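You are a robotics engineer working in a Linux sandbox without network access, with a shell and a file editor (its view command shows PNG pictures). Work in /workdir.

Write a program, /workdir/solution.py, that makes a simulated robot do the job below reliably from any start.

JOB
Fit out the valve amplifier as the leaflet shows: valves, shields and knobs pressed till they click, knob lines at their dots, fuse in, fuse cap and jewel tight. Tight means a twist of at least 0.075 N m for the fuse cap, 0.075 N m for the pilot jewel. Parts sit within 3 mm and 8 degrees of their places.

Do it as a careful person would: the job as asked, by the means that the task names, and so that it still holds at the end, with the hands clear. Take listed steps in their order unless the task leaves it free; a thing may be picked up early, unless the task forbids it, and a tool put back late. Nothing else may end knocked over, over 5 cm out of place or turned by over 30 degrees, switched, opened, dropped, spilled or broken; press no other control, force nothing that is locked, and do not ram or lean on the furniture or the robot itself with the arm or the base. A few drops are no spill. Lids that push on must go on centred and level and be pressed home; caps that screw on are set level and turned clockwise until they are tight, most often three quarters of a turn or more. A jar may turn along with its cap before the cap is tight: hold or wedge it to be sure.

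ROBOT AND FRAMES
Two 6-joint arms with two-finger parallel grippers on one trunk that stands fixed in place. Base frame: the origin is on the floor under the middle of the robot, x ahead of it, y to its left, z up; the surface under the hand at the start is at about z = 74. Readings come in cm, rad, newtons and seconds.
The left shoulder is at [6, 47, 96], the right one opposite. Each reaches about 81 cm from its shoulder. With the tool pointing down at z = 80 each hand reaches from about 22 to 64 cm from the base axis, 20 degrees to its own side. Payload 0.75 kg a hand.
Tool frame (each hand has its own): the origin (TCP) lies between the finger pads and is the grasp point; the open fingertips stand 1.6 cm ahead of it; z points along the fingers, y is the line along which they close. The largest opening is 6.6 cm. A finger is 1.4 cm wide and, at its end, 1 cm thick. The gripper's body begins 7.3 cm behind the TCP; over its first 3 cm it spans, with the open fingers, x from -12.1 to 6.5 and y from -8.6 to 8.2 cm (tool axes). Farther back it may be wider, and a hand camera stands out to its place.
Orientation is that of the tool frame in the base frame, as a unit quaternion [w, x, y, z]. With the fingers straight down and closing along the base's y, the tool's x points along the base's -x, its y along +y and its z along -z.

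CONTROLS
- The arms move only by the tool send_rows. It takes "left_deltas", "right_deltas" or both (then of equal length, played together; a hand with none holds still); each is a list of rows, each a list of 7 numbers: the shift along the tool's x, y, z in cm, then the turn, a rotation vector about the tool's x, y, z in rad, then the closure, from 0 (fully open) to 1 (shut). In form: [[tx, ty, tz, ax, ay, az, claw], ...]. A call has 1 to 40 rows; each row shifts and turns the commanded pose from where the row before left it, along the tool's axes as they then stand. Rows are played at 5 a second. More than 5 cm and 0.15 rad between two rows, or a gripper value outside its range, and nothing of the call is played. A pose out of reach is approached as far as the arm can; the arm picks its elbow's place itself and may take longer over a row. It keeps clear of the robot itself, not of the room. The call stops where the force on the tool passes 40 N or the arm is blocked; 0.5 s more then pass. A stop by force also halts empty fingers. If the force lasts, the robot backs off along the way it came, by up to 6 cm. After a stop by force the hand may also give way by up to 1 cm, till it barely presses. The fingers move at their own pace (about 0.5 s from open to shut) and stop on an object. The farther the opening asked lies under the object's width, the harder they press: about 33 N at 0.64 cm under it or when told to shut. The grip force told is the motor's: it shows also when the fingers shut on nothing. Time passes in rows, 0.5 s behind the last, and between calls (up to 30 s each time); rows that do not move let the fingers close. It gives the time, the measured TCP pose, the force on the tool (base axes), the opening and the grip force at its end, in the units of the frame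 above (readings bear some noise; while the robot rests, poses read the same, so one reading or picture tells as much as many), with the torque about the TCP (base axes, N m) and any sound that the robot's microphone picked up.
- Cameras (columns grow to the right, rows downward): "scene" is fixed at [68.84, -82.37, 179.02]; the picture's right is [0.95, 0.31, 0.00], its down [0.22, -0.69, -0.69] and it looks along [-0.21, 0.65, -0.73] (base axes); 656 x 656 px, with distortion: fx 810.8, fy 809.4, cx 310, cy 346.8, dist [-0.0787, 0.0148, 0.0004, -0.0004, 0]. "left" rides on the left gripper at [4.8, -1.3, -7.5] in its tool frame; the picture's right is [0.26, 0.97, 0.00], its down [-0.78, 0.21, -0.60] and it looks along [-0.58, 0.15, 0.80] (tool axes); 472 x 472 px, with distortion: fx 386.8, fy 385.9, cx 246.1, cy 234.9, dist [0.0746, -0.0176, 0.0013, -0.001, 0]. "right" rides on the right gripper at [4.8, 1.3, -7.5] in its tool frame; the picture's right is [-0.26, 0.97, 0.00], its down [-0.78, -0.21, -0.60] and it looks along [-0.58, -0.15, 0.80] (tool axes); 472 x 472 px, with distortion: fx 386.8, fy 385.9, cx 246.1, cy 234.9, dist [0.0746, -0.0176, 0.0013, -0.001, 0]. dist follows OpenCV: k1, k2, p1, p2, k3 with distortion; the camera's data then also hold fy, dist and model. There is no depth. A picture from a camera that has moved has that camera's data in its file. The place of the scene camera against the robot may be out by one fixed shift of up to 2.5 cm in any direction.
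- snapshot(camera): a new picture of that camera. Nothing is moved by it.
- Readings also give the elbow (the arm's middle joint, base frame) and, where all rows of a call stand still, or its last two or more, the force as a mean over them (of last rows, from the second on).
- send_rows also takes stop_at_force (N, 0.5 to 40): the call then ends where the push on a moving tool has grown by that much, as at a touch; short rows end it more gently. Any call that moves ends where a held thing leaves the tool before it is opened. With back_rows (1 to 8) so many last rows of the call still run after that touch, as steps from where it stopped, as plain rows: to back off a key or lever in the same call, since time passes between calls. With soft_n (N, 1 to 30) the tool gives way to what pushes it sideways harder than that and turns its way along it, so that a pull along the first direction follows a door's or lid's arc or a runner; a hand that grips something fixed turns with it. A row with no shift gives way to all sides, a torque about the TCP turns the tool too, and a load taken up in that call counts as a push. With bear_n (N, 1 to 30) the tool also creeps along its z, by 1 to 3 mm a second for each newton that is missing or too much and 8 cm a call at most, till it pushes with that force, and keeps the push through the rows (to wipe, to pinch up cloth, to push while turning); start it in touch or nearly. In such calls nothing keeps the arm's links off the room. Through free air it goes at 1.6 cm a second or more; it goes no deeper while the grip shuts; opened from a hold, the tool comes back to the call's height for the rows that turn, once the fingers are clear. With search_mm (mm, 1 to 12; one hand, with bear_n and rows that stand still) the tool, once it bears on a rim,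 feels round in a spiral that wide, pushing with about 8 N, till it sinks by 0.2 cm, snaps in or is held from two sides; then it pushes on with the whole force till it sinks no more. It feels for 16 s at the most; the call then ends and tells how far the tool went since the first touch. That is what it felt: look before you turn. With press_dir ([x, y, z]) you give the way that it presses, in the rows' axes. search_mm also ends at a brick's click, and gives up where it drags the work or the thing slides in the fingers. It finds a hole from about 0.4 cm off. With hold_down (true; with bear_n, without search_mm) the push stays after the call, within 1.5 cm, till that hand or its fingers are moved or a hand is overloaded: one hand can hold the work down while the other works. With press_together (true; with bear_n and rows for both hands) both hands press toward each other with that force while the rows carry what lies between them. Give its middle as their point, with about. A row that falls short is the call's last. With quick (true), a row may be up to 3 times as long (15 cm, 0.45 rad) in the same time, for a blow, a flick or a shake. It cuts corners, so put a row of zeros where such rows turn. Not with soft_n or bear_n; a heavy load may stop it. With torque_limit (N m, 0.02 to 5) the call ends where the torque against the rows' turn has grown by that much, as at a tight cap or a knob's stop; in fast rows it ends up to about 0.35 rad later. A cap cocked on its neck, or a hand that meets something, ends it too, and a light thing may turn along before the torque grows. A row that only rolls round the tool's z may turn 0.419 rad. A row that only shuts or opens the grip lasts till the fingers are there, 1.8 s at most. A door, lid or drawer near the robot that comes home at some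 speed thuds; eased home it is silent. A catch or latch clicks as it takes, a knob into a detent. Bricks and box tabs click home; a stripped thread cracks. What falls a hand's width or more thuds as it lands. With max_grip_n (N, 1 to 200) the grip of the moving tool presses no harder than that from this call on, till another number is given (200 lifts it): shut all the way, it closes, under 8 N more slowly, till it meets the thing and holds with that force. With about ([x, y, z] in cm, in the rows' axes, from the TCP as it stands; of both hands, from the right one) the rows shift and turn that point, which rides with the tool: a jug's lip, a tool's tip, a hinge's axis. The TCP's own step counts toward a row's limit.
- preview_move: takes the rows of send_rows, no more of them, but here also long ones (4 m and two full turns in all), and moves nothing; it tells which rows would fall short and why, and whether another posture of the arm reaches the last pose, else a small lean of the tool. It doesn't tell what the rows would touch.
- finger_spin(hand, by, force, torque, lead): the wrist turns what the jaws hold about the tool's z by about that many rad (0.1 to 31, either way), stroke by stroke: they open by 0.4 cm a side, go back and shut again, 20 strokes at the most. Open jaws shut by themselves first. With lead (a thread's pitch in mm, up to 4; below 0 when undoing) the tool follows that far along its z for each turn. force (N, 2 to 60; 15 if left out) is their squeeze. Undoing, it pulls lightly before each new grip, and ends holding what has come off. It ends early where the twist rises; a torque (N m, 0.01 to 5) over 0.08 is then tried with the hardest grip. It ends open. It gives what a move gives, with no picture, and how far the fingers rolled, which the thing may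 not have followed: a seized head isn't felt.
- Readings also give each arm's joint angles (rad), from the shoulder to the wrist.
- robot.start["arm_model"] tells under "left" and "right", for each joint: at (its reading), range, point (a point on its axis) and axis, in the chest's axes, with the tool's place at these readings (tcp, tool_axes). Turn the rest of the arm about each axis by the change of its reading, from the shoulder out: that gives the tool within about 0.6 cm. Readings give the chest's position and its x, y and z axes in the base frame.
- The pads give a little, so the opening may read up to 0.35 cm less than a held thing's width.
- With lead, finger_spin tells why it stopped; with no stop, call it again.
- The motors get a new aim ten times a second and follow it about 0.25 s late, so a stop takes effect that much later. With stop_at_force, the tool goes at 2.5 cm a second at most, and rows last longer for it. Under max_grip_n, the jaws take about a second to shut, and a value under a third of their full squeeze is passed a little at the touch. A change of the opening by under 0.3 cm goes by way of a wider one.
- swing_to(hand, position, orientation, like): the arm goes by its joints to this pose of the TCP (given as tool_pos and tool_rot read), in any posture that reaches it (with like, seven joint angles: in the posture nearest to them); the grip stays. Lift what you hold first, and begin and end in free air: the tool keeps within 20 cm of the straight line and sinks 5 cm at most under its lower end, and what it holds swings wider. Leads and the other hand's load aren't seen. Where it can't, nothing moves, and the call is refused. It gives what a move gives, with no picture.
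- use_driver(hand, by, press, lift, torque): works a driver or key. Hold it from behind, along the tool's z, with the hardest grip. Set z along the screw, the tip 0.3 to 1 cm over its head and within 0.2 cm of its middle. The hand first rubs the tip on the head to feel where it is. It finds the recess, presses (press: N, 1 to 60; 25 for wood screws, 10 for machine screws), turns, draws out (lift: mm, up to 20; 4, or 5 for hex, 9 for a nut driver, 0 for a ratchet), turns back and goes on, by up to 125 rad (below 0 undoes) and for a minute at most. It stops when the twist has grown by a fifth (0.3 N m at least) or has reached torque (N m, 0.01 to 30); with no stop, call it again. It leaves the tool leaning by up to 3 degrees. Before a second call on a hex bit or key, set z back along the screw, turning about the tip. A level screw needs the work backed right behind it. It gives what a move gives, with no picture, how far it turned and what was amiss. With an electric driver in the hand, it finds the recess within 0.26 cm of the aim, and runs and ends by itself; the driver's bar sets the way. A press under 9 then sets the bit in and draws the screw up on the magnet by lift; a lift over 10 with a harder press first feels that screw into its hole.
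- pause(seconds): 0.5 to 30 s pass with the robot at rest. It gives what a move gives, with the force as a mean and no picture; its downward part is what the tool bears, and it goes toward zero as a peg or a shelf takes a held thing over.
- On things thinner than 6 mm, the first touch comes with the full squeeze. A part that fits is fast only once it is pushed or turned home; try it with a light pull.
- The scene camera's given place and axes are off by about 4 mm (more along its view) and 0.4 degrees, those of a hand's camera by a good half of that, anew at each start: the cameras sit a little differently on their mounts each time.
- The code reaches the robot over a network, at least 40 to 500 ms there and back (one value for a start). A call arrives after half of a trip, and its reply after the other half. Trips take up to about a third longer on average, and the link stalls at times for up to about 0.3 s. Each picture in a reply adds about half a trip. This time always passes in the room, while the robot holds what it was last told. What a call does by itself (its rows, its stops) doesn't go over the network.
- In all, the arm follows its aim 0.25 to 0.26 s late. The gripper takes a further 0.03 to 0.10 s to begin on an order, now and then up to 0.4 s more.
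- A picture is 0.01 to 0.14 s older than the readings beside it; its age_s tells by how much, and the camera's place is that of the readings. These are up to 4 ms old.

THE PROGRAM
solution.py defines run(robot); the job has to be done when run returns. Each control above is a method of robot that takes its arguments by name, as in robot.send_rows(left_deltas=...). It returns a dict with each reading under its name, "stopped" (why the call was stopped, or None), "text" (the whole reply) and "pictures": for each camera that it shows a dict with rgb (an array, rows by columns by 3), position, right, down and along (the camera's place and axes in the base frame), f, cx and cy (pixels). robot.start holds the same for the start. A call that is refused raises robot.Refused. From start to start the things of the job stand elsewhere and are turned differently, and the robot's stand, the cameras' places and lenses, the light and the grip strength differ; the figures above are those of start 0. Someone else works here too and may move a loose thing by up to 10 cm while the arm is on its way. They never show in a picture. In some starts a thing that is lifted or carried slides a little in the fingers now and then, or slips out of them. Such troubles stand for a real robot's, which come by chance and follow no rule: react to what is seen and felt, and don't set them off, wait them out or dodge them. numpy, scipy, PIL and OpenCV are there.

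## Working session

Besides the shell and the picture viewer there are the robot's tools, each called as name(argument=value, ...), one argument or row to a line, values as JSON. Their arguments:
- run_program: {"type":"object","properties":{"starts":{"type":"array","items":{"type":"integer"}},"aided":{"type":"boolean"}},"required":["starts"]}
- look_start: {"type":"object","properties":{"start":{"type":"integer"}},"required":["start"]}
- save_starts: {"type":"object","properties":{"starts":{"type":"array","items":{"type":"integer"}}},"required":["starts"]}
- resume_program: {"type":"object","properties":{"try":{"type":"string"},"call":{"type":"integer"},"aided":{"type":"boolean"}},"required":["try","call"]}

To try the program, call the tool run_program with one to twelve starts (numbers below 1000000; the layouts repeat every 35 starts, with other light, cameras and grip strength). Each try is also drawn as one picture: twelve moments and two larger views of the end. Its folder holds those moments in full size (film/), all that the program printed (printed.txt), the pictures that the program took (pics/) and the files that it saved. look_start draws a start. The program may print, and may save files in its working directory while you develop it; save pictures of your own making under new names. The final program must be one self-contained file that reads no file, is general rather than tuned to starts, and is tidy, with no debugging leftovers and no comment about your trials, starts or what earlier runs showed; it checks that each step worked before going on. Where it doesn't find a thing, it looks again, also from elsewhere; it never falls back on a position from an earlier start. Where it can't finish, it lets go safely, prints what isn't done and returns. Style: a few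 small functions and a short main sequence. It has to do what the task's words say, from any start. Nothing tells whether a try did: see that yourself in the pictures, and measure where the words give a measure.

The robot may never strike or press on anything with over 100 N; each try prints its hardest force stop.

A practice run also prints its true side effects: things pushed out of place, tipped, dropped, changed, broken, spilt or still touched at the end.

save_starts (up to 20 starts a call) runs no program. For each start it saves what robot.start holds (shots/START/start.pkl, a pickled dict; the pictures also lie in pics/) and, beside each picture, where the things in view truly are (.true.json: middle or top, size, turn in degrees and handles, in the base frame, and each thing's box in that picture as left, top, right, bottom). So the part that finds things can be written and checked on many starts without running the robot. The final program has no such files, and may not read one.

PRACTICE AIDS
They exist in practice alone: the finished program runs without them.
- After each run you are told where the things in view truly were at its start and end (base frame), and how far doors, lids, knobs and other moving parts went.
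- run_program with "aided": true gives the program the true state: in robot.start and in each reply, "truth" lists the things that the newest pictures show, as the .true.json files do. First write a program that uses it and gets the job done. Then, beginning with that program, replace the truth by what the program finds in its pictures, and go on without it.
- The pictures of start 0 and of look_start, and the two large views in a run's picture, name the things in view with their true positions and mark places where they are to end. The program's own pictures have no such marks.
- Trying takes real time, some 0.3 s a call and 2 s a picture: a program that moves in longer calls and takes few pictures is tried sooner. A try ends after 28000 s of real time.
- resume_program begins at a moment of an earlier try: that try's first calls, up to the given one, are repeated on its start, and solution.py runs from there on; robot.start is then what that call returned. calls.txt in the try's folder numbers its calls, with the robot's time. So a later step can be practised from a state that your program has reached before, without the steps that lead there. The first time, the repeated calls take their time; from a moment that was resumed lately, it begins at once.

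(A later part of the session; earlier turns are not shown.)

```bash
cd /workdir; ls; ls src; wc src/*; cat mk.sh mo.sh e15.py
```

```text
D0.pkl
an1.py
an2.py
an3.py
an4.py
bm.py
cam.py
e10.py
e11.py
e12.py
e13.py
e14.py
e15.py
e16.py
e17.py
e18.py
e19.py
e2.py
e20.py
e21.py
e3.py
e4.py
e5.py
e6.py
e7.py
e8.py
e9.py
ed.py
kin.py
lay.py
layouts.pkl
ld.py
lf.py
lg.py
lg.sh
mk.sh
mk1.py
mk2.py
mo.sh
mock.py
model0.pkl
mont.py
ob.pkl
pics
pt.sh
pv.py
runs
shots
show.py
solution.py
src
src_bak1
src_bak2
src_old
st.py
start0
sv.py
t1.py
t10.py
t11.py
t12.py
t13.py
t14.py
t15.py
t16.py
t17.py
t18.py
t19.py
t2.py
t20.py
t21.py
t22.py
t23.py
t24.py
t25.py
t26.py
t27.py
t28.py
t3.py
t30.py
t31.py
t32.py
t33.py
t34.py
t35.py
t36.py
t37.py
t4.py
t40.py
t41.py
t41a.py
t42.py
t43.py
t44.py
t45.py
t46.py
t47.py
t48.py
t49.py
t5.py
t50.py
t51.py
t6.py
t60.py
t61.py
t62.py
t63.py
t64.py
t65.py
t66.py
t67.py
t68.py
t7.py
t8.py
t9.py
truth.py
v
x_dev.py
x_dev_old.py
a_geom.py
b_rig.py
c_arm.py
d_shape.py
e_world.py
f_move.py
g_see.py
h_find.py
i_plan.py
j_hand.py
k_seat.py
m_main.py
  132   710  5029 src/a_geom.py
  228  1574 11813 src/b_rig.py
  160  1067  8315 src/c_arm.py
   77   659  4404 src/d_shape.py
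  109   682  5270 src/e_world.py
  119   826  6029 src/f_move.py
   89   634  5030 src/g_see.py
  277  2111 15945 src/h_find.py
  171  1288  9605 src/i_plan.py
  192  1197  9259 src/j_hand.py
  206  1350  9976 src/k_seat.py
  116   540  4684 src/m_main.py
 1876 12638 95359 total
cat src/[a-y]_*.py x_dev.py $1 > solution.py
export OMP_NUM_THREADS=1; sh mk.sh $1; python mock.py $2 > /dev/null; mkdir -p runs/mock_1; cp /tmp/mock/log.txt runs/mock_1/; python lg.py mock_1 ${3:-odd} | cut -c1-${4:-400}
def run(robot):
    robot=W(robot);W.world=world=World(robot)
    try:
        explore(world);LOG('found',dict(missing(world)),[(p.kind[:3],round(float(p.score),2)) for p in world.parts[-4:]]);save_state(world,'s')
        fit_out(world)
        for arm in world.arms.values(): go(world,arm,home_pose(arm.hand))
        W.last=robot.snapshot(camera='scene').get('truth');LOG('END')
    except Exception: trace()
    finally: dump()
```

```bash
cd /workdir; cat src/a_geom.py src/b_rig.py src/c_arm.py
```

```text
"""Fit out the valve amplifier. Lengths are in cm, angles in rad, poses are 4 x 4 matrices."""
from collections import Counter, namedtuple
from contextlib import suppress
from copy import copy
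from functools import cached_property

import cv2
import numpy as np
from scipy.ndimage import gaussian_filter1d, map_coordinates, maximum_filter, maximum_filter1d, minimum_filter1d
from scipy.sparse.csgraph import dijkstra
from scipy.spatial.transform import Rotation

DEG = np.pi / 180
UP = np.array([0.0, 0.0, 1.0])


# ---------------------------------------------------------------- geometry

def shift(x=0.0, y=0.0, z=0.0):
    T = np.tile(np.eye(4), np.broadcast(x, y, z).shape + (1, 1))
    T[..., 0, 3], T[..., 1, 3], T[..., 2, 3] = x, y, z
    return T


def turn(axis, angle):
    i, j = {'x': (1, 2), 'y': (2, 0), 'z': (0, 1)}[axis]
    T = np.tile(np.eye(4), np.shape(angle) + (1, 1))
    T[..., i, i] = T[..., j, j] = np.cos(angle)
    T[..., j, i], T[..., i, j] = np.sin(angle), -np.sin(angle)
    return T


def step(v):
    """The pose that shifts by v[:3] and turns by the rotation vector v[3:]."""
    T = shift(*v[:3])
    T[:3, :3] = cv2.Rodrigues(np.array(v[3:], float))[0]
    return T


def gap(A, B):
    """The step, in A's axes, that leads from A to B."""
    D = inv(A) @ B
    return np.r_[D[:3, 3], Rotation.from_matrix(D[:3, :3]).as_rotvec()]


def place(T, points):
    return np.asarray(points, float) @ np.swapaxes(T[..., :3, :3], -1, -2) + T[..., None, :3, 3]


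def grid(*axes):
    return np.stack(np.meshgrid(*axes, indexing='ij'), -1).reshape(-1, len(axes))


def unit(v):
    return v / norm(v)


def wrap(angle):
    return (angle + np.pi) % (2 * np.pi) - np.pi


inv, norm = np.linalg.inv, np.linalg.norm


# ---------------------------------------------------------------- kinematics

SIDE = {'left': -1, 'right': 1}
UPPER_ARM, FOREARM, HAND, ELBOW_SET = 30.587, 30.0, 19.975, 0.196
JOINT_MIN = np.array([-3.05, -1.815, 0.035, -3.05, -1.83, -3.05])
JOINT_MAX = np.array([3.05, 1.222, 3.107, 3.05, 2.2, 3.05])


def shoulder(hand):
    return np.array([6.0, -47.0 * SIDE[hand], 96.0])


def forward(hand, q):
    s, q = SIDE[hand], np.moveaxis(q, -1, 0)
    return (shift(*shoulder(hand)) @ turn('z', s * q[0]) @ turn('y', q[1] + ELBOW_SET) @ shift(z=UPPER_ARM)
            @ turn('y', q[2] - ELBOW_SET) @ shift(z=FOREARM) @ turn('z', s * q[3]) @ turn('y', q[4])
            @ turn('z', s * q[5]) @ shift(z=HAND))


def inverse(hand, T):
    """Joint angles for tool poses; an arm that falls short comes out stretched straight."""
    s, wrist = SIDE[hand], T[..., :3, 3] - HAND * T[..., :3, 2] - shoulder(hand)
    far, waist = norm(wrist, axis=-1), np.arctan2(wrist[..., 1], wrist[..., 0])
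    bend = np.arccos(np.clip((far ** 2 - UPPER_ARM ** 2 - FOREARM ** 2) / (2 * UPPER_ARM * FOREARM), -1, 1))
    lean = np.arccos(wrist[..., 2] / far) - np.arctan2(FOREARM * np.sin(bend), UPPER_ARM + FOREARM * np.cos(bend))
    M = turn('y', -lean - bend) @ turn('z', -waist) @ T
    return np.stack([s * waist, lean - ELBOW_SET, bend + ELBOW_SET, s * np.arctan2(M[..., 1, 2], M[..., 0, 2]),
                     np.arccos(np.clip(M[..., 2, 2], -1, 1)), s * np.arctan2(M[..., 2, 1], -M[..., 2, 0])], -1)


def read_pose(reply, hand):
    T = shift(*reply[hand + '_tool_pos'])
    T[:3, :3] = Rotation.from_quat(np.roll(reply[hand + '_tool_rot'], -1)).as_matrix()
    return T


def camera_pose(picture):
    T = shift(*picture['position'])
    T[:3, :3] = Rotation.from_matrix(np.c_[picture['right'], picture['down'], picture['along']]).as_matrix()
    return T


# ---------------------------------------------------------------- the gripper's body

PAD = shift(0.37, 0, 1.0)
FINGER = np.array([[-7.5, -2.5, 3.0, 0.6, 2.7], [-5.0, -2.4, 2.9, 0.6, 2.7], [-3.0, -1.7, 2.3, 0.35, 2.4],
                   [0.0, -0.8, 1.4, 0.0, 0.9], [1.68, -0.1, 0.93, 0.0, 0.15]])  # z, x from, x to, y from, y to
BLOCKS = [([-2.5, -7.7, -10.3], [2.8, 7.7, -7.3]), ([3.4, -2.6, -9.2], [6.5, 2.6, -6.4]),
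          ([-12.1, -2.6, -14.0], [-4.0, 2.6, -9.5]), ([-3.3, -3.3, -23.0], [3.3, 3.3, -11.0])]
BODY = np.concatenate([grid(*(np.linspace(a, b, 2 + int((b - a) / 2.2)) for a, b in zip(*block))) for block in BLOCKS])


def finger_section(z):
    return [np.interp(z, FINGER[:, 0], FINGER[:, i]) for i in range(1, 5)]


def hand_points(opening):
    """Points that outline the gripper, and the room that each of them needs."""
    z, across, out, side = grid([1.68, 1.0, 0.2, -0.8, -2, -3.2, -4.5, -6], [0, 0.5, 1], [0, 1], [-1, 1]).T
    x0, x1, y0, y1 = finger_section(z)
    points = np.r_[np.c_[x0 + across * (x1 - x0), side * (opening / 2 + y0 + out * (y1 - y0)), z], BODY]
    return points, np.interp(points[:, 2], [-8, -3, 1.68], [0.5, 0.3, 0.1])


def in_fingers(points, opening, margin):
    x, y, z = np.moveaxis(points, -1, 0)
    (x0, x1, y0, y1), y = finger_section(z), abs(y) - opening / 2
    return (z < 1.68 + margin) & (x > x0 - margin) & (x < x1 + margin) & (y > y0 - margin / 3) & (y < y1 + margin)


# ---------------------------------------------------------------- cameras and calibration

TABLE, PLATE = 74.0, 79.7
LABELS = [('PILOT', -11.21, -7.89, 2.36), ('GAIN', -6.21, -7.89, 1.98), ('BASS', -1.69, -7.89, 2.21),
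          ('MIDDLE', 2.81, -7.89, 3.18), ('TREBLE', 7.29, -7.89, 3.36), ('VOLUME', 11.77, -7.89, 3.46),
          ('FUSE', -11.0, -2.19, 2.11), ('PRE 1', -4.21, -2.09, 2.38), ('PRE 2', 2.84, -2.09, 2.33),
          ('PRE 3', 9.86, -2.09, 2.33), ('RECT', -4.2, 3.13, 2.19), ('POWER', 0.78, 3.13, 3.01),
          ('POWER', 5.58, 3.13, 3.01)] + [('.', -6.2 + 4.5 * i, -3.95, 0.54) for i in range(5)]


class View:
    """A picture, freed of its lens distortion, together with the best known pose of its camera."""
    WAYS = 12

    def __init__(self, picture, pose):
        self.pose, self.size = pose, len(picture['rgb'])
        self.lens = np.array([[picture['f'], 0, picture['cx']], [0, picture['fy'], picture['cy']], [0, 0, 1]])
        u, v = cv2.initUndistortRectifyMap(self.lens, np.array(picture['dist'], float), None, self.lens,
                                           (self.size, self.size), cv2.CV_32FC1)
        self.rgb = cv2.remap(picture['rgb'], u, v, cv2.INTER_CUBIC, borderMode=cv2.BORDER_REPLICATE)
        self.valid = np.pad(((np.minimum(u, v) > 2) & (np.maximum(u, v) < self.size - 3))[1:-1, 1:-1], 1)

    def moved(self, pose):
        twin = copy(self)
        twin.pose = pose
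        return twin

    def pixels(self, points, pose=None):
        pose = self.pose if pose is None else pose
        h = (points - pose[:3, 3]) @ pose[:3, :3] @ self.lens.T
        return h[..., :2] / np.maximum(h[..., 2:], 0.1)

    def sample(self, image, points, *layer):
        u, v = np.moveaxis(np.clip(self.pixels(points), 0, self.size - 1).astype(int), -1, 0)
        return image[(*layer, v, u)]

    def flat(self, image, frame, half_x, half_y, scale):
        """The image as it lies on the xy plane of a frame, with scale pixels to the cm."""
        nx, ny = round(half_x * scale), round(half_y * scale)
        warp = self.lens @ (inv(self.pose) @ frame)[:3, [0, 1, 3]] @ [[1, 0, -nx], [0, 1, -ny], [0, 0, scale]]
        return cv2.warpPerspective(image, warp, (2 * nx + 1, 2 * ny + 1), flags=cv2.WARP_INVERSE_MAP | 1)

    def shows(self, points):
        """Which points lie in the picture and are not behind the camera's own fingers."""
        local, eye = place(self.eye @ inv(self.pose), points), self.eye[:3, 3]
        far = norm(local - eye, axis=1)[:, None]
        probes = eye + (local - eye) / far * np.minimum(np.linspace(2, 12, 26)[:, None, None], far - 0.1)
        return self.sample(self.valid, points) & ~in_fingers(probes, self.opening, 0.0).any(0)

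    @cached_property
    def free(self):
        """The pixels that show the room rather than the fingers."""
        cover = np.zeros((self.size, self.size), np.uint8)
        for side in (-1, 1):
            corners = [(x, side * (self.opening / 2 + y), z) for z, *xy in FINGER[1:] for x in xy[:2] for y in xy[2:]]
            cv2.fillConvexPoly(cover, cv2.convexHull(np.int32(self.pixels(np.array(corners), self.eye))), 1)
        return self.valid & (maximum_filter(cover, 11) == 0)

    @cached_property
    def edges(self):
        """For each direction, how far a pixel stands out as a sharp edge (0 to 255)."""
        image, (x, y) = np.sqrt(self.rgb.astype(np.float32) + 20), np.meshgrid(*[np.arange(-5, 6)] * 2)
        maps = []
        for angle in np.arange(self.WAYS) * np.pi / self.WAYS:
            across, along = x * np.cos(angle) + y * np.sin(angle), y * np.cos(angle) - x * np.sin(angle)
            kernel = across * np.exp(-across ** 2 / 1.5 - along ** 2 / 10)
            slope = cv2.filter2D(image, -1, kernel / (kernel * across).sum())
            slope = np.sqrt(cv2.transform(slope * slope, np.ones((1, 3))))
            maps.append(np.clip(slope / (cv2.GaussianBlur(slope, (0, 0), 3.0) + 0.04) - 0.9, 0, 1.7) * 150)
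        return np.array(maps, np.uint8)

    @cached_property
    def coarse(self):
        """The edges, widened, and less what any direction would find there."""
        wide = maximum_filter(self.edges, (1, 5, 5))
        return np.int8((wide - 0.8 * wide.mean(0)) / 2) * self.free

    @cached_property
    def busy(self):
        return maximum_filter(cv2.blur(self.edges.max(0), (5, 5)), 25) > 60

    def across(self, points, ways):
        """Pixels of edge points, the edges' normals in the picture and the numbers of their directions."""
        uv = self.pixels(points)
        normal = (self.pixels(points + 0.02 * ways) - uv)[:, ::-1] * [1, -1]
        normal /= norm(normal, axis=1)[:, None] + 1e-12
        return uv, normal, np.rint(np.arctan2(normal[:, 1], normal[:, 0]) / np.pi * self.WAYS).astype(int) % self.WAYS


def lettering(text, width, scale):
    """A label of the chassis as a flat picture."""
    ink = np.zeros((120, 600), np.uint8)
    if text == '.':
        cv2.circle(ink, (60, 60), 50, 255, -1)
    cv2.putText(ink, text, (20, 80), cv2.FONT_HERSHEY_SIMPLEX, 2.0, 255, 8)
    x, y, w, h = cv2.boundingRect(ink)
    ink = cv2.resize(ink[y:y + h, x:x + w][::-1], (round(width * 100), 54 if text == '.' else 60))
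    ink = cv2.GaussianBlur(np.pad(ink, 60).astype(np.float32), (0, 0), 50 / scale + 2)
    size = [2 * round(half * scale) + 1 for half in (width / 2 + 0.2, 0.5)]
    warp = np.c_[np.eye(2) * 100 / scale, (np.array(ink.shape[::-1]) - 1) / 2 - (np.array(size) - 1) * 50 / scale]
    return cv2.warpAffine(ink, warp, size, flags=cv2.WARP_INVERSE_MAP | cv2.INTER_LINEAR)


def best_match(image, pattern):
    """Score and offset from the middle, in pixels, of the best match of a pattern."""
    grain = np.random.default_rng(0).normal(0, 0.004, image.shape).astype(np.float32)
    score = np.pad(cv2.matchTemplate(image + grain, pattern, cv2.TM_CCOEFF_NORMED), 1, constant_values=-1)
    j, i = np.unravel_index(score.argmax(), score.shape)
    fine = [(a - c) / (2 * (a - 2 * b + c) - 1e-9) for a, b, c in (score[j, i - 1:i + 2], score[j - 1:j + 2, i])]
    return score[j, i], np.array([i, j]) + fine - (np.array(score.shape[::-1]) - 1) / 2


def find_board(view, image, pattern, height, scale, around):
    """Score and pose (x, y, yaw) of a flat pattern anywhere within 36 cm of a point."""
    found = []
    for yaw in np.arange(-180, 180, 3) * DEG:
        frame = shift(*around[:2], height) @ turn('z', yaw)
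        score, offset = best_match(view.flat(image, frame, 36, 36, scale), pattern)
        found.append((score, np.r_[place(frame, [np.r_[offset / scale, 0]])[0, :2], yaw]))
    return max(found, key=lambda f: f[0])


def redness(rgb):
    red, green, _ = cv2.split(np.float32(rgb))
    return np.clip((red - green) / (red + green + 12), 0.05, 0.3) - 0.1


def plate_pattern(scale):
    x, y = np.meshgrid(np.arange(-15.5, 15.51, 1 / scale), np.arange(-10.5, 10.51, 1 / scale))
    red = ((abs(x) < 14) & (abs(y) < 9) & ~((y > 2.5) & (abs(x) > 7.8))).astype(np.float32)
    for _, lx, ly, width in LABELS:
        red[(abs(x - lx) < width / 2) & (abs(y - ly) < 0.35)] = 0.2
    for sx, sy in [(0.8, 5.8), (5.6, 5.8), (-4.2, 0.2), (2.8, 0.2), (9.8, 0.2), (-11, -0.4)]:
        red[np.hypot(x - sx, y - sy) < 1.7] = 0
    return cv2.GaussianBlur(red, (0, 0), 1)


def find_labels(view, chassis, reach):
    """Places on the chassis and pixels of the labels seen within reach of where they are expected."""
    red, green, _ = cv2.split(np.float32(view.rgb))
    white, scale, found = np.minimum((green + 6) / (red + 12), 1), 10 if reach > 0.6 else 25, []
    for text, x, y, width in LABELS:
        frame = chassis @ shift(x, y)
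        ends = view.pixels(place(frame, [[-width / 2, 0, 0], [width / 2, 0, 0]]))
        if ends.min() < 10 or ends.max() > view.size - 11 or (text == '.' and reach > 0.6):
            continue
        patch = view.flat(white, frame, width / 2 + 0.2 + reach, 0.5 + reach, scale)
        score, offset = best_match(patch, lettering(text, width, scale))
        if score > (0.85 if text == '.' else 0.62) and abs(offset).max() < reach * scale - 1:
            found.append([x, y, 0, *view.pixels(place(frame, [np.r_[offset / scale, 0]]))[0], score])
    return np.array(found).reshape(-1, 6)


def solve(residual, x, spread, rounds=6):
    """Robust Gauss-Newton fit about a prior x with covariance spread: result, covariance, residuals."""
    prior, stiff, x = x, inv(spread), x.copy()
    for k in range(rounds):
        r = residual(x)
        J = np.array([residual(x + d) - r for d in np.eye(len(x)) * 1e-4]).T / 1e-4
        weight = 1 / (1 + (r / max(2.0, 2 * np.median(abs(r)))) ** 2)
        H = J.T * weight @ J + stiff
        x -= np.linalg.solve(H, J.T @ (weight * r) + stiff @ (x - prior))
    return x, inv(H), residual(x)


class Rig:
    """Kalman estimate of each arm's joint offsets and camera mount, and of the chassis pose."""
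    ARM = np.r_[0.02, 0.03, 0.03, 0.04, 0.06, 0.04, [0.2] * 3, [0.006] * 3]
    CREEP = np.r_[0.01, 0.01, 0.0005]
    SHOT = np.r_[[0.03] * 3, [0.0015] * 3]

    def __init__(self, start):
        self.mount = {h: inv(read_pose(start, h)) @ camera_pose(start['pictures'][h]) for h in SIDE}
        self.x, self.spread = np.zeros(27), np.diag(np.r_[self.ARM, self.ARM, 3, 3, 0.2] ** 2)

    def offsets(self, hand, x=None):
        return (self.x if x is None else x)[12 * (hand == 'right'):][:12]

    def chassis(self, x=None):
        x = self.x if x is None else x
        return shift(*x[24:26], PLATE) @ turn('z', x[26])

    def tool(self, hand, q, x=None):
        return forward(hand, q + self.offsets(hand, x)[:6])

    def eye(self, hand, x=None):
        """The camera's pose in the tool frame."""
        return self.mount[hand] @ step(self.offsets(hand, x)[6:])

    def view(self, hand, picture, opening):
        q = inverse(hand, camera_pose(picture) @ inv(self.mount[hand]))
        view = View(picture, self.tool(hand, q) @ self.eye(hand))
        view.hand, view.q, view.eye, view.opening, view.labels = hand, q, self.eye(hand), opening, 0
        return view

    def match(self, view, pose, reaches):
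        """Fit the estimate to the labels found from a guess of the view's pose; the first result counts them."""
        n, chassis = len(self.x), self.chassis()
        spread = np.diag(np.r_[np.zeros(24), self.CREEP, self.SHOT] ** 2)
        spread[:n, :n] += self.spread

        def camera(x):
            return self.tool(view.hand, view.q, x) @ self.eye(view.hand, x) @ step(x[n:])

        for reach in reaches:
            found = find_labels(view.moved(pose), chassis, reach)
            if len(found) < (4 if reach > 0.6 else 2):
                return 0, None, None, None
            x, after, misses = solve(lambda x: (view.pixels(place(self.chassis(x), found[:, :3]), camera(x))
                                                - found[:, 3:5]).ravel() / 0.3, np.r_[self.x, np.zeros(6)], spread)
            pose, chassis = camera(x), self.chassis(x)
        good = int((norm(misses.reshape(-1, 2), axis=1) < 4).sum())
        view.shot=x[n:]/self.SHOT  #DBG
        return good * (good >= 0.6 * len(found)), x[:n], after[:n, :n], pose

    def learn(self, view, wide=False):
        """Refine the estimate and the view's pose by the labels in it; wide searches for labels that are far off."""
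        best = 0, None, None, None
        for pan in sorted(grid(*[np.arange(-10, 11, 5) * DEG] * 2), key=norm)[:25 if wide else 1]:
            found = self.match(view, view.pose @ step([0, 0, 0, *pan, 0]), (1.8, 0.8, 0.4) if wide else (0.4,))
            best = max(best, found, key=lambda f: f[0])
            if best[0] >= 11:
                break
        if best[0] >= (8 if wide else 2):
            view.labels, self.x, self.spread, view.pose = best
        return view.labels


# ---------------------------------------------------------------- arms

class Arm:
    """One arm, steered by its joints, with the lag that friction and weight cause in each of them made up for."""
    SAG, SAG_BY_REACH = np.array([[0, -16, -1, -2, -2, 0], [0, -24, 10, 0, 0, 0]]) / 1000
    SLACK, SLACK_BY_REACH = np.array([[2.3, 20, 7.5, 2.5, 4, 2], [0, 7, 0, 0, 0, 0]]) / 1000
    DOUBT = np.array([1.5, 6, 4, 2, 2.5, 2]) / 1000
    STIFFNESS = np.array([43, 265, 227, 10, 37, 10.4])  # N m a rad
    SHARES = np.array([0.02, 0.1, 0.003, 1, 1, 0.3])
    SUPPLE = STIFFNESS < 100

    def __init__(self, robot, rig, hand):
        self.robot, self.rig, self.hand = robot, rig, hand
        self.claw, self.sag, self.part, self.hold, self.views = 0.0, self.SAG, None, None, []
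        self.heard, self.clicks = '', 0
        self.note(robot.start)
        self.take_charge()

    def note(self, reply):
        self.reply, self.q = reply, inverse(self.hand, read_pose(reply, self.hand))
        self.opening, sound = reply[self.hand + '_opening'], str(reply.get('heard', ''))
        self.heard += sound
        self.clicks += sound.count('snap') - sound.count('pop')

    @property
    def pose(self):
        return self.rig.tool(self.hand, self.q)

    @property
    def holding(self):
        return self.part is not None and self.part.shape.thickness - 0.33 < self.opening < 2 * self.part.shape.radius + 0.3

    @property
    def clicked(self):
        """Whether a part was heard to snap in, and not to pop out again since."""
        return self.heard.rfind('snap') > self.heard.rfind('pop')

    def joints(self, pose):
        return inverse(self.hand, pose) - self.rig.offsets(self.hand)[:6]

    def miss(self, pose):
        """The way from the tip, which is the foot of a held part or else between the pads, to its place at a pose."""
        return ((pose - self.pose) @ self.tip)[:3, 3]

    @property
    def tip(self):
        return PAD if self.part is None or self.part.seat else self.hold

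    def levers(self, point):
        """How a point that rides with the tool moves with each joint."""
        places = (forward(self.hand, self.q + np.r_[np.zeros((1, 6)), np.eye(6) * 1e-5]) @ point)[:, :3, 3]
        return (places[1:] - places[0]).T / 1e-5

    def lag(self, q, way):
        """How far the aim must lead each joint while that rises (way 1), rests (0) or falls (-1)."""
        reach = np.sin(q[1] + ELBOW_SET) - 0.7
        return self.sag + self.SAG_BY_REACH * reach + way * (self.SLACK + self.SLACK_BY_REACH * reach)

    def take_charge(self):
        """Order the arm to where it is, so that its aim is known again after the robot has changed it."""
        self.aim, self.adrift = np.clip(self.q + self.lag(self.q, 0), JOINT_MIN, JOINT_MAX), True
        pose = forward(self.hand, self.aim)
        with suppress(self.robot.Refused):
            self.note(self.robot.swing_to(
                hand=self.hand, position=pose[:3, 3].tolist(), like=np.insert(self.aim, 2, 0).tolist(),
                orientation=np.roll(Rotation.from_matrix(pose[:3, :3]).as_quat(), 1).tolist()))
            self.adrift = bool(self.reply['stopped'])
        LOG('charge', self.hand, 'REFUSED' * self.adrift, ((self.aim - self.q) * 1e3).round())  #DBG

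    def send(self, aims, rest=1, **options):
        """Play joint aims, one a row where they lie close enough; False if the robot stopped short."""
        aims = [self.aim, *(np.clip(aim, JOINT_MIN, JOINT_MAX) for aim in aims)]
        poses = forward(self.hand, np.array(aims[:1] + [q for a, b in zip(aims, aims[1:]) for q in self.rows(a, b, 4.2)]))
        rows = [[*map(float, gap(a, b)), self.claw] for a, b in zip(poses, poses[1:])]
        rows, stopped = rows + [[0.0] * 6 + [self.claw]] * rest, False
        while rows and not stopped:
            self.note(self.robot.send_rows(**{self.hand + '_deltas': rows[:40]}, **options))
            rows, stopped = rows[40:], bool(self.reply['stopped'])
            self.adrift |= stopped or 'out of reach' in self.reply['text']
        self.aim = aims[-1]
        if self.adrift:
            self.take_charge()
        return not stopped and abs(aims[-1] - self.q).max() < 0.3

    def rows(self, start, goal, pace):
        poses = forward(self.hand, np.linspace(start, goal, 5))
        size = np.array([gap(a, b) for a, b in zip(poses, poses[1:])]) * 4
        count = 1 + int(max(norm(size[:, :3], axis=1).max() / pace, norm(size[:, 3:], axis=1).max() / 0.13))
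        return list(np.linspace(start, goal, count + 1)[1:])

    def follow(self, path, pace=3.0, free=True, rest=1):
        """Go through joint postures at pace cm a row, taking up the slack of a joint before it reverses."""
        aims, at, aim, run = [self.aim], self.q, self.aim, np.zeros(6)
        for q in path:
            way = np.sign(q - at) * (abs(q - at) > 6e-4)
            lag = np.where(way, self.lag(q, way), aim - at)
            if abs(at + lag - aim).max() > 0.012:
                aims.append(aim + 0.85 * (at + lag - aim))
            aims += self.rows(aims[-1], q + lag, pace)
            at, aim, run = q, q + lag, np.where(run * way > 0, run, 0) + q - at
        easing = [aims[-2] + (aim - aims[-2]) * share for share in (0.55, 0.82, 0.95)] if rest else []
        done = self.send(aims[1:-1] + easing + [aim], rest)
        if done and free and rest and np.allclose(self.aim, aim):
            surprise = np.clip(aim - self.q - self.lag(self.q, way), -2 * self.DOUBT, 2 * self.DOUBT)
            self.sag = np.clip(self.sag + 0.5 * surprise * (abs(run * way) > 3 * self.DOUBT),
                               self.SAG - 3.5 * self.DOUBT, self.SAG + 3.5 * self.DOUBT)
        return done

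    def line(self, pose, pace=1.2):
        """Move the tool straight to a pose."""
        start, way = self.pose, gap(self.pose, pose)
        count = 1 + int(norm(way[:3]) / 1.5 + norm(way[3:]) / 0.15)
        return self.follow([self.joints(start @ step(way * (i + 1) / count)) for i in range(count)], pace)

    def nudge(self, way):
        """Shift the tip a little, sideways by the wrist, which has the least slack; False if that was stopped."""
        levers, lead = self.levers(self.tip), self.aim - self.q
        shares = self.SHARES * [1, not 0 < way[2] < 0.15, 1, 1, 1, 1]
        want = shares * (np.linalg.solve(levers * shares @ levers.T + np.diag([5, 5, 5 + 999 * (not shares[1])]), way) @ levers)
        sense = np.sign(want) * (abs(want) > 0.0004)
        edge = self.lag(self.q, sense)
        lead = sense * np.maximum(sense * lead, sense * edge - self.DOUBT / 2) + (sense == 0) * (0.7 * lead + 0.3 * edge)
        lead = np.clip(lead, self.lag(self.q, -1) - 2.5 * self.DOUBT, self.lag(self.q, 1) + 2.5 * self.DOUBT)
        return self.send([self.q + lead + want * share for share in (0.4, 0.7, 0.85)])

    def settle(self, pose, tolerance=0.1, tries=4):
        """Creep up on a pose close by; tells how far off the tip remains."""
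        for _ in range(tries):
            way = self.miss(pose)
            if norm(way * [1, 1, 0.5]) < tolerance:
                break
            if not (self.line(pose) if norm(way) > 0.6 else self.nudge(way)):
                return np.inf
        return norm(self.miss(pose))

    def reach(self, pose, tolerance=0.1, pace=1.2):
        """Go straight toward a pose and creep the last bit; tells how far off the pads remain."""
        way = gap(pose, self.pose)
        far = max(norm(way[:3]), 10 * norm(way[3:]))
        if far > 0.8 and not self.line(pose @ step(way * 0.2 / far), pace):
            return np.inf
        return self.settle(pose, tolerance)

    def grip(self, width=0.0, **options):
        self.claw = float(np.clip(1 - width / 6.6, 0, 1))
        self.send([], 2, **options)

    def push(self, force):
        """What to add to a joint aim so that the fingertips push down with a force."""
        return -self.levers(PAD)[2] / 100 * force / self.STIFFNESS

    def look(self, wide=False):
        self.note(self.robot.snapshot(camera=self.hand))
        view = self.rig.view(self.hand, self.reply['pictures'][self.hand], self.opening)
        self.rig.learn(view, wide)
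        note_picture(self, self.reply['pictures'][self.hand], view)  #DBG
        self.views = self.views[-2:] + [view]
        return view
```

```bash
cd /workdir; cat src/d_shape.py src/e_world.py src/f_move.py
```

```text
# ---------------------------------------------------------------- round shapes and their edges in a picture

def dome(radius, start, top):
    return [(radius * np.cos(a), start + (top - start) * np.sin(a)) for a in np.arange(0, 90, 18) * DEG] + [(0, top)]


class Shape:
    """A body of revolution: (radius, height) corners from foot to top, rings that mark it, a core seen through it."""

    def __init__(self, profile, rings=(), core=(0, 0, 0)):
        self.profile = corner = np.array(profile, float)
        self.radius, self.height = corner.max(0)
        along = np.diff(corner, axis=0)
        length = norm(along, axis=1)
        along /= length[:, None]
        normal, spacing = along[:, ::-1] * [1, -1], min(0.4, 0.12 + self.height / 20, self.radius / 2)
        self.sides = np.array([[*(corner[i] + along[i] * length[i] * (k + 0.5) / n), *normal[i]]
                               for i in range(len(along)) if normal[i, 0] > 0.2
                               for n in [max(1, round(length[i] / spacing))] for k in range(n)]
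                              + [[core[0], h, 1, 0] for h in np.arange(*core[1:], spacing)])
        rims = [(*corner[i + 1], *normal[i], *normal[i + 1]) for i in range(len(along) - 1)]
        rims += [(*ring, *ring[2:]) for ring in rings]
        self.rims = np.array([[*rim, 2 * np.pi * (k + 0.5) / n, i >= len(along) - 1] for i, rim in enumerate(rims)
                              for n in [round(2 * np.pi * rim[0] / spacing) + 3] for k in range(n)])
        self.levels = np.linspace(0, self.height, 80)
        self.girth = np.array([max(np.interp(h, b[:, 1], b[:, 0]) for b in (corner[i:i + 2] for i in range(len(along)))
                                   if b[0, 1] <= h <= b[1, 1]) for h in self.levels])
        self.thickness = 2 * self.radius_at(self.height / 2)

    def radius_at(self, height):
        return np.interp(height, self.levels, self.girth, -1, -1)

    def edges(self, pose, eye):
        """Points and directions of the edges that the shape at this pose shows to an eye."""
        ex, ey, up = place(inv(pose), [eye])[0]
        out = max(np.hypot(ex, ey), 1e-6)
        r, h, nr, nh = self.sides.T
        cos = (r - nh * (up - h) / nr) / out
        r, h, nr, nh, cos = (np.tile(v[abs(cos) < 0.95], 2) for v in (r, h, nr, nh, cos))
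        sin = np.sqrt(1 - cos ** 2) * np.repeat([1, -1], len(cos) // 2)
        points, ways = np.c_[r * cos, r * sin, h], np.c_[-nh * cos, -nh * sin, nr]
        r, h, ar, ah, br, bh, angle, mark = self.rims.T
        cos, sin = np.cos(angle), np.sin(angle)
        below, above = (a * (out * cos - r) + b * (up - h) > 0 for a, b in ((ar, ah), (br, bh)))
        sharp, convex = (ar * br + ah * bh < 0.8) | (mark > 0), ar * bh - ah * br > 0
        seen = (below & above & sharp) | ((below != above) & convex)
        points = np.r_[points, np.c_[r * cos, r * sin, h][seen]]
        ways = np.r_[ways, np.c_[-sin, cos, 0 * r][seen]]
        rays = [out, 0, up] - points
        probes = points + rays / norm(rays, axis=1)[:, None] * np.geomspace(0.15, 6, 10)[:, None, None]
        seen = (np.hypot(probes[..., 0], probes[..., 1]) > self.radius_at(probes[..., 2]) - 0.04).all(0)
        seen |= np.hypot(*points.T[:2]) < self.radius_at(points[:, 2]) - 0.2 - 9 * (ways[:, 2] < 1)
        frame = pose @ turn('z', np.arctan2(ey, ex))
        return place(frame, points[seen]), ways[seen] @ frame[:3, :3].T


def big_valve(top):
    return Shape([(0, 0), (0.9, 0), (0.97, 0.3), (0.97, 1.1), (1.6, 1.1), (1.6, 3.1), (1.48, 3.15),
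                  *dome(1.48, top - 1.3, top)], core=(0.93, 4.2, top - 2.3))


SHAPES = {
    'rectifier': big_valve(9.3),
    'power': big_valve(7.9),
    'preamp': Shape([(0, 0), (0.62, 0), (0.62, 0.7), (1.05, 0.7), *dome(1.05, 4.6, 5.5)], core=(0.67, 1.9, 3.6)),
    'shield': Shape([(0, 0), (1.3, 0), (1.3, 6.2), (0, 6.2)], [(0.7, 6.2, 0, 1)]),
    'fuse': Shape([(0, 0), (0.3, 0), (0.3, 3.2), (0, 3.2)], [(0.3, 0.6, 1, 0), (0.3, 2.6, 1, 0)]),
    'cap': Shape([(0, 0), (1.05, 0), (1.05, 2.2), (0, 2.2)], [(0.62, 0, 0, -1)]),
    'jewel': Shape([(0, 0), (1.04, 0), (1.04, 1.38), (0.76, 1.38), (0.76, 1.62), (0.39, 2.12), (0, 2.12)]),
    'knob': Shape([(0, 0), (1.3, 0), (1.3, 0.3), (1.0, 0.3), (1.0, 1.7), (0, 1.7)], [(0.3, 0, 0, -1)]),
}


RACK_TOP, RACK_HALF = 75.6, (8.5, 14.4)
LEAFLET_FACE, LEAFLET_HALF = turn('x', 61 * DEG) @ shift(21, 15.2), (21, 15.2)


# ---------------------------------------------------------------- what stands where

# Seats on the chassis in the leaflet's order, with the height of the rim and that of the seated part's foot.
Seat = namedtuple('Seat', 'kind x y rim foot')
SEATS = [Seat(*seat) for seat in (
         [('rectifier', -4.2, 5.8, 1.15, 0.0), ('power', 0.8, 5.8, 1.15, 0.0), ('power', 5.6, 5.8, 1.15, 0.0)]
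         + [('preamp', x, 0.2, 0.97, 0.2) for x in (-4.2, 2.8, 9.8)]
         + [('shield', x, 0.2, 0.97, 0.12) for x in (-4.2, 2.8, 9.8)]
         + [('fuse', -11.0, -0.4, 2.15, 0.3), ('cap', -11.0, -0.4, 2.15, 1.35), ('jewel', -11.2, -5.8, 1.05, 0.3)]
         + [('knob', -6.2 + 4.5 * i, -5.8, 1.1, 0.1) for i in range(5)])]
BIG, SCREWED, TURNED = ('rectifier', 'power'), ('cap', 'jewel'), ('cap', 'jewel', 'knob')
# Holes in the rack: kind, the x of each, their y and their depth.
RACK_HOLES = [(kind, (-5.65, 0, 5.65), y, depth) for kind, y, depth in
              [('rectifier', 12, 1.1), ('power', 12, 1.1), ('preamp', 2.4, 0.7)]] + [('fuse', (0,), -2.4, 1.2)]
SOCKET_RADIUS = {'rectifier': 1.6, 'power': 1.6, 'preamp': 1.15, 'fuse': 0.65, 'jewel': 0.7, 'knob': 0.3}


class Part:
    def __init__(self, kind, pose):
        self.kind, self.pose, self.seat, self.strokes, self.done = kind, pose, None, 0, False

    @property
    def shape(self):
        return SHAPES[self.kind]

    @property
    def middle(self):
        return (self.pose @ shift(z=self.shape.height / 2))[:3, 3]

    @property
    def lying(self):
        return abs(self.pose[2, 2]) < 0.5

    @property
    def solid(self):
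        return cylinder(self.pose, self.shape.radius, self.shape.height)


def box(frame, low, high, rounded=False):
    return inv(frame @ shift(*np.add(low, high) / 2)), np.subtract(high, low) / 2, rounded


def cylinder(frame, radius, height):
    return box(frame, [-radius, -radius, 0], [radius, radius, height], True)


def clearance(solids, points, reach=3.0):
    """Distance of points from the nearest solid, negative inside, and at most reach."""
    flat = np.float32(points).reshape(-1, 3)
    least = np.full(len(flat), reach, np.float32)
    if len(flat):
        low, high, flat = flat.min(0), flat.max(0), np.ascontiguousarray(flat.T)
        for into, half, rounded in solids:
            if (abs(into[:3] @ [*(low + high) / 2, 1]) < abs(into[:3, :3]) @ (high - low) / 2 + half + reach).all():
                x, y, z = np.float32(into[:3, :3]) @ flat + np.float32(into[:3, 3:])
                a, b, c = np.float32(half)
                side = np.sqrt(x * x + y * y) - a if rounded else np.maximum(abs(x) - a, abs(y) - b)
                least = np.minimum(least, np.maximum(side, abs(z) - c))
    return least.reshape(np.shape(points)[:-1])


class World:
    """The robot's arms and all that has been seen on the bench."""

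    def __init__(self, robot):
        self.rig = Rig(robot.start)
        self.arms = {hand: Arm(robot, self.rig, hand) for hand in SIDE}
        self.parts, self.ghosts, self.lost_at = [], [], None
        self.table = self.rack = self.leaflet = None
        self.rig.x[24:] = 60, -15, -45 * DEG

    def seat(self, seat):
        return self.rig.chassis() @ shift(seat.x, seat.y, seat.foot)

    def seated(self, seat):
        return next((part for part in self.parts if part.seat == seat), None)

    def loose(self, kind):
        return [part for part in self.parts if part.kind == kind and not part.seat]

    def furniture(self):
        """The chassis, the leaflet and the wall; what is not yet found gets generous room."""
        chassis = self.rig.chassis()
        solids = [box(shift(), [-30, -70, 80], [19, 70, 87]), box(chassis, [-14, -9, -6], [14, 9, 0]),
                  box(chassis, [-13.3, 2.3, 0], [-7.3, 9, 5.8]), box(chassis, [8.3, 3.3, 0], [13.5, 8.7, 4.6])]
        if self.leaflet is None:
            solids.append(box(chassis @ shift(0, 11, -6) @ turn('x', 61 * DEG), [-22, 0, -20], [40, 33, 0]))
        else:
            solids.append(box(self.leaflet @ LEAFLET_FACE, [-21, -15.2, -4], [21, 15.2, 0]))
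        table = chassis @ shift(-26, -3, -4.1) if self.table is None else self.table
        return solids + [box(table, [-70, 27.3, 10], [70, 40, 15.5]), box(table, [-70, 32.5, -2], [70, 60, 90])]

    def fixtures(self):
        return self.furniture() + [cylinder(self.rig.chassis() @ shift(x, y), SOCKET_RADIUS[kind], rim)
                                   for kind, x, y, rim, _ in SEATS if kind in SOCKET_RADIUS]

    def solids(self, skip=None):
        rack = [] if self.rack is None else [box(self.rack, [-RACK_HALF[0], -RACK_HALF[1], -2], [*RACK_HALF, 0])]
        return self.fixtures() + rack + [part.solid for part in self.parts if part is not skip and part.pose is not None]

    def slack(self, poses, opening, skip=None, floor=TABLE, load=None, extra=()):
        """The room to spare about the hand, and about the points of its load, at each of these tool poses."""
        points, need = hand_points(opening)
        if load is not None:
            points, need = np.r_[points, load], np.r_[need, np.zeros(len(load))]
        points = place(poses, points)
        return (np.minimum(clearance(self.solids(skip) + list(extra), points), points[..., 2] - floor) - need).min(-1)


# ---------------------------------------------------------------- getting about

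SAFE_HEIGHT = 85.0  # no loose part stands taller


class Trouble(Exception):
    """A step did not work out."""


def strain(q):
    """How awkward postures are; infinite where the arm can't take them."""
    bend, margin = q[..., 2] - ELBOW_SET, np.minimum(q - JOINT_MIN, JOINT_MAX - q).min(-1)
    cost = (0.3 * q[..., 3] ** 2 + 0.04 * q[..., 5] ** 2 + 4 * np.maximum(0.6 - bend, 0)
            + 3 * np.maximum(0.45 - q[..., 4], 0) + 20 * np.maximum(0.12 - margin, 0))
    return np.where((bend > 0.22) & (margin > 0.015) & (q[..., 4] > 0.14) & (abs(q[..., 3]) < 1.9), cost, np.inf)


def moved_by(arm, pose, way):
    """The pose shifted, and drawn toward the shoulder as far as the arm's length demands."""
    pose = shift(*way) @ pose
    wrist = pose[:3, 3] - HAND * pose[:3, 2] - shoulder(arm.hand)
    return shift(*wrist * min(0.0, 60.3 / norm(wrist) - 1)) @ pose


def load_points(arm):
    if arm.part is None:
        return None
    shape = arm.part.shape
    angle, height = grid(np.arange(6) * np.pi / 3, np.linspace(0, shape.height, 4)).T
    return place(arm.hold, np.c_[shape.radius * np.cos(angle), shape.radius * np.sin(angle), height])


def way_out(world, arm, pose, opening):
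    """Poses that lead straight from a pose to above everything: upward if there is room, else the roomiest way."""
    slant, bearing = (grid([25, 50, 70], np.arange(0, 360, 30)) * DEG).T
    load, options = load_points(arm), []
    for way in [UP, -pose[:3, 2], *(turn('z', bearing) @ turn('y', slant))[:, :3, 2]]:
        poses = np.array([moved_by(arm, pose, way * far) for far in np.arange(0, 36, 1.2)])
        clear = world.slack(poses, opening, arm.part, SAFE_HEIGHT, load) > 0.8
        poses = poses[:clear.argmax() + 1 if clear.any() else None]
        room = np.minimum(world.slack(poses, opening, arm.part, TABLE, load), 0.4)
        worst = (room[1:].min(initial=0.4) + room.mean()) / 2
        options.append((worst - 0.15 * (1 - way[2]) - 9 * (not clear.any()), -len(options), poses))
        if options[0][0] > 0.35:
            break
    return max(options)[2]


def find_path(world, arm, goal, opening):
    """Postures that lead up from where the hand is, across over everything, and down to the goal."""
    load, home, wide = load_points(arm), arm.joints(home_pose(arm.hand)), max(arm.opening, opening)
    others = [box(other.pose, [-13, -10, -26], [8, 10, 3]) for other in world.arms.values() if other is not arm]
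    ends = way_out(world, arm, arm.pose, arm.opening), way_out(world, arm, goal, opening)

    def room(path):
        steps = np.concatenate([np.linspace(a, b, 2 + int(abs(b - a).max() / 0.05)) for a, b in zip(path, path[1:])])
        return world.slack(arm.rig.tool(arm.hand, steps), wide, arm.part, SAFE_HEIGHT, load, others).min()

    options = []
    for via, extra in grid([0, 1], [0, 2, 4, 7]):
        up, down = (list(arm.joints(np.array([*poses, *(moved_by(arm, poses[-1], 1.5 * UP * (i + 1)) for i in range(extra))])))
                    for poses in ends)
        across = [up[-1]] + [np.r_[home[:5], (up[-1][5] + down[-1][5]) / 2]] * via + [down[-1]]
        options.append((min(room(across), 0.7), -len(options), up[1:], across[1:], down[-2::-1]))
        if options[-1][0] >= 0.7:
            break
    spare, _, *path = max(options)
    if spare < min(0.0, world.slack(arm.pose, wide, arm.part, TABLE)) - 0.3:
        raise Trouble('no free way')
    return path


def travel(world, arm, goal, opening=None):
    for other in world.arms.values():
        if other is not arm and norm(other.pose[:3, 3] - home_pose(other.hand)[:3, 3]) > 4:
            go(world, other, home_pose(other.hand))
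    go(world, arm, goal, opening)


def go(world, arm, goal, opening=None):
    """Take the hand to a pose; with opening, set its fingers once it is up and clear."""
    up, across, down = find_path(world, arm, goal, opening or arm.opening)
    arrived = not up or arm.follow(up, 1.5, rest=0)
    if opening:
        arm.claw = 1 - opening / 6.6
    if not (arrived and arm.follow(across, 3.0 if arm.part else 4.0) and (not down or arm.follow(down, 1.5))):
        raise Trouble('the arm was stopped on its way')


def home_pose(hand):
    return shift(25, -36 * SIDE[hand], 107) @ turn('z', 30 * DEG * SIDE[hand]) @ turn('y', np.pi)


def look_at(world, target, distance, earlier=(), hands=SIDE, wide=False):
    """Take a picture of a point from a new direction; wide is for calibrating, with the wrist in a new posture."""
    slant, bearing, roll = (grid([5, 18, 30, 42, 54], np.arange(0, 360, 30), np.arange(0, 360, 20)) * DEG).T
    cameras = (shift(*target) @ turn('z', bearing) @ turn('y', slant) @ shift(z=distance) @ turn('x', np.pi)
               @ turn('z', roll) @ turn('x', -10 * DEG))
    rays = target + (cameras[:, :3, 3] - target) * np.linspace(0.15, 0.7, 10)[:, None, None]
    base, options = 3 * (slant - 27 * DEG) ** 2 + 4 * (clearance(world.solids(), rays).min(0) < 0.8), []
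    for view in earlier:
        near = norm(cameras[:, :3, 3] - target - distance * unit(view.pose[:3, 3] - target), axis=1) / distance
        base = base + 3 * np.exp(-(near / 0.45) ** 2)
    for hand in hands:
        arm, poses = world.arms[hand], cameras @ inv(world.rig.eye(hand))
        q = arm.joints(poses)
        cost = base + 0.5 * strain(q) + 0.1 * abs(q - arm.q).sum(-1)
        for view in earlier:
            cost = cost + 3 * wide * (view.hand == hand) * np.exp(-((q - view.q)[:, 3:] ** 2).sum(-1))
        best = np.argsort(cost)[:150]
        free = world.slack(poses[best], 6.6, None, SAFE_HEIGHT) > 1.0
        options += [(cost[i], i, arm.hand, poses[i]) for i in best[free] if cost[i] < np.inf][:1]
    if not options:
        return look_at(world, target, distance + 3, earlier, hands, wide) if distance < 29 else None
    *_, hand, pose = min(options, key=lambda option: option[0])
    travel(world, world.arms[hand], pose, 6.6)
    return world.arms[hand].look(wide)
```

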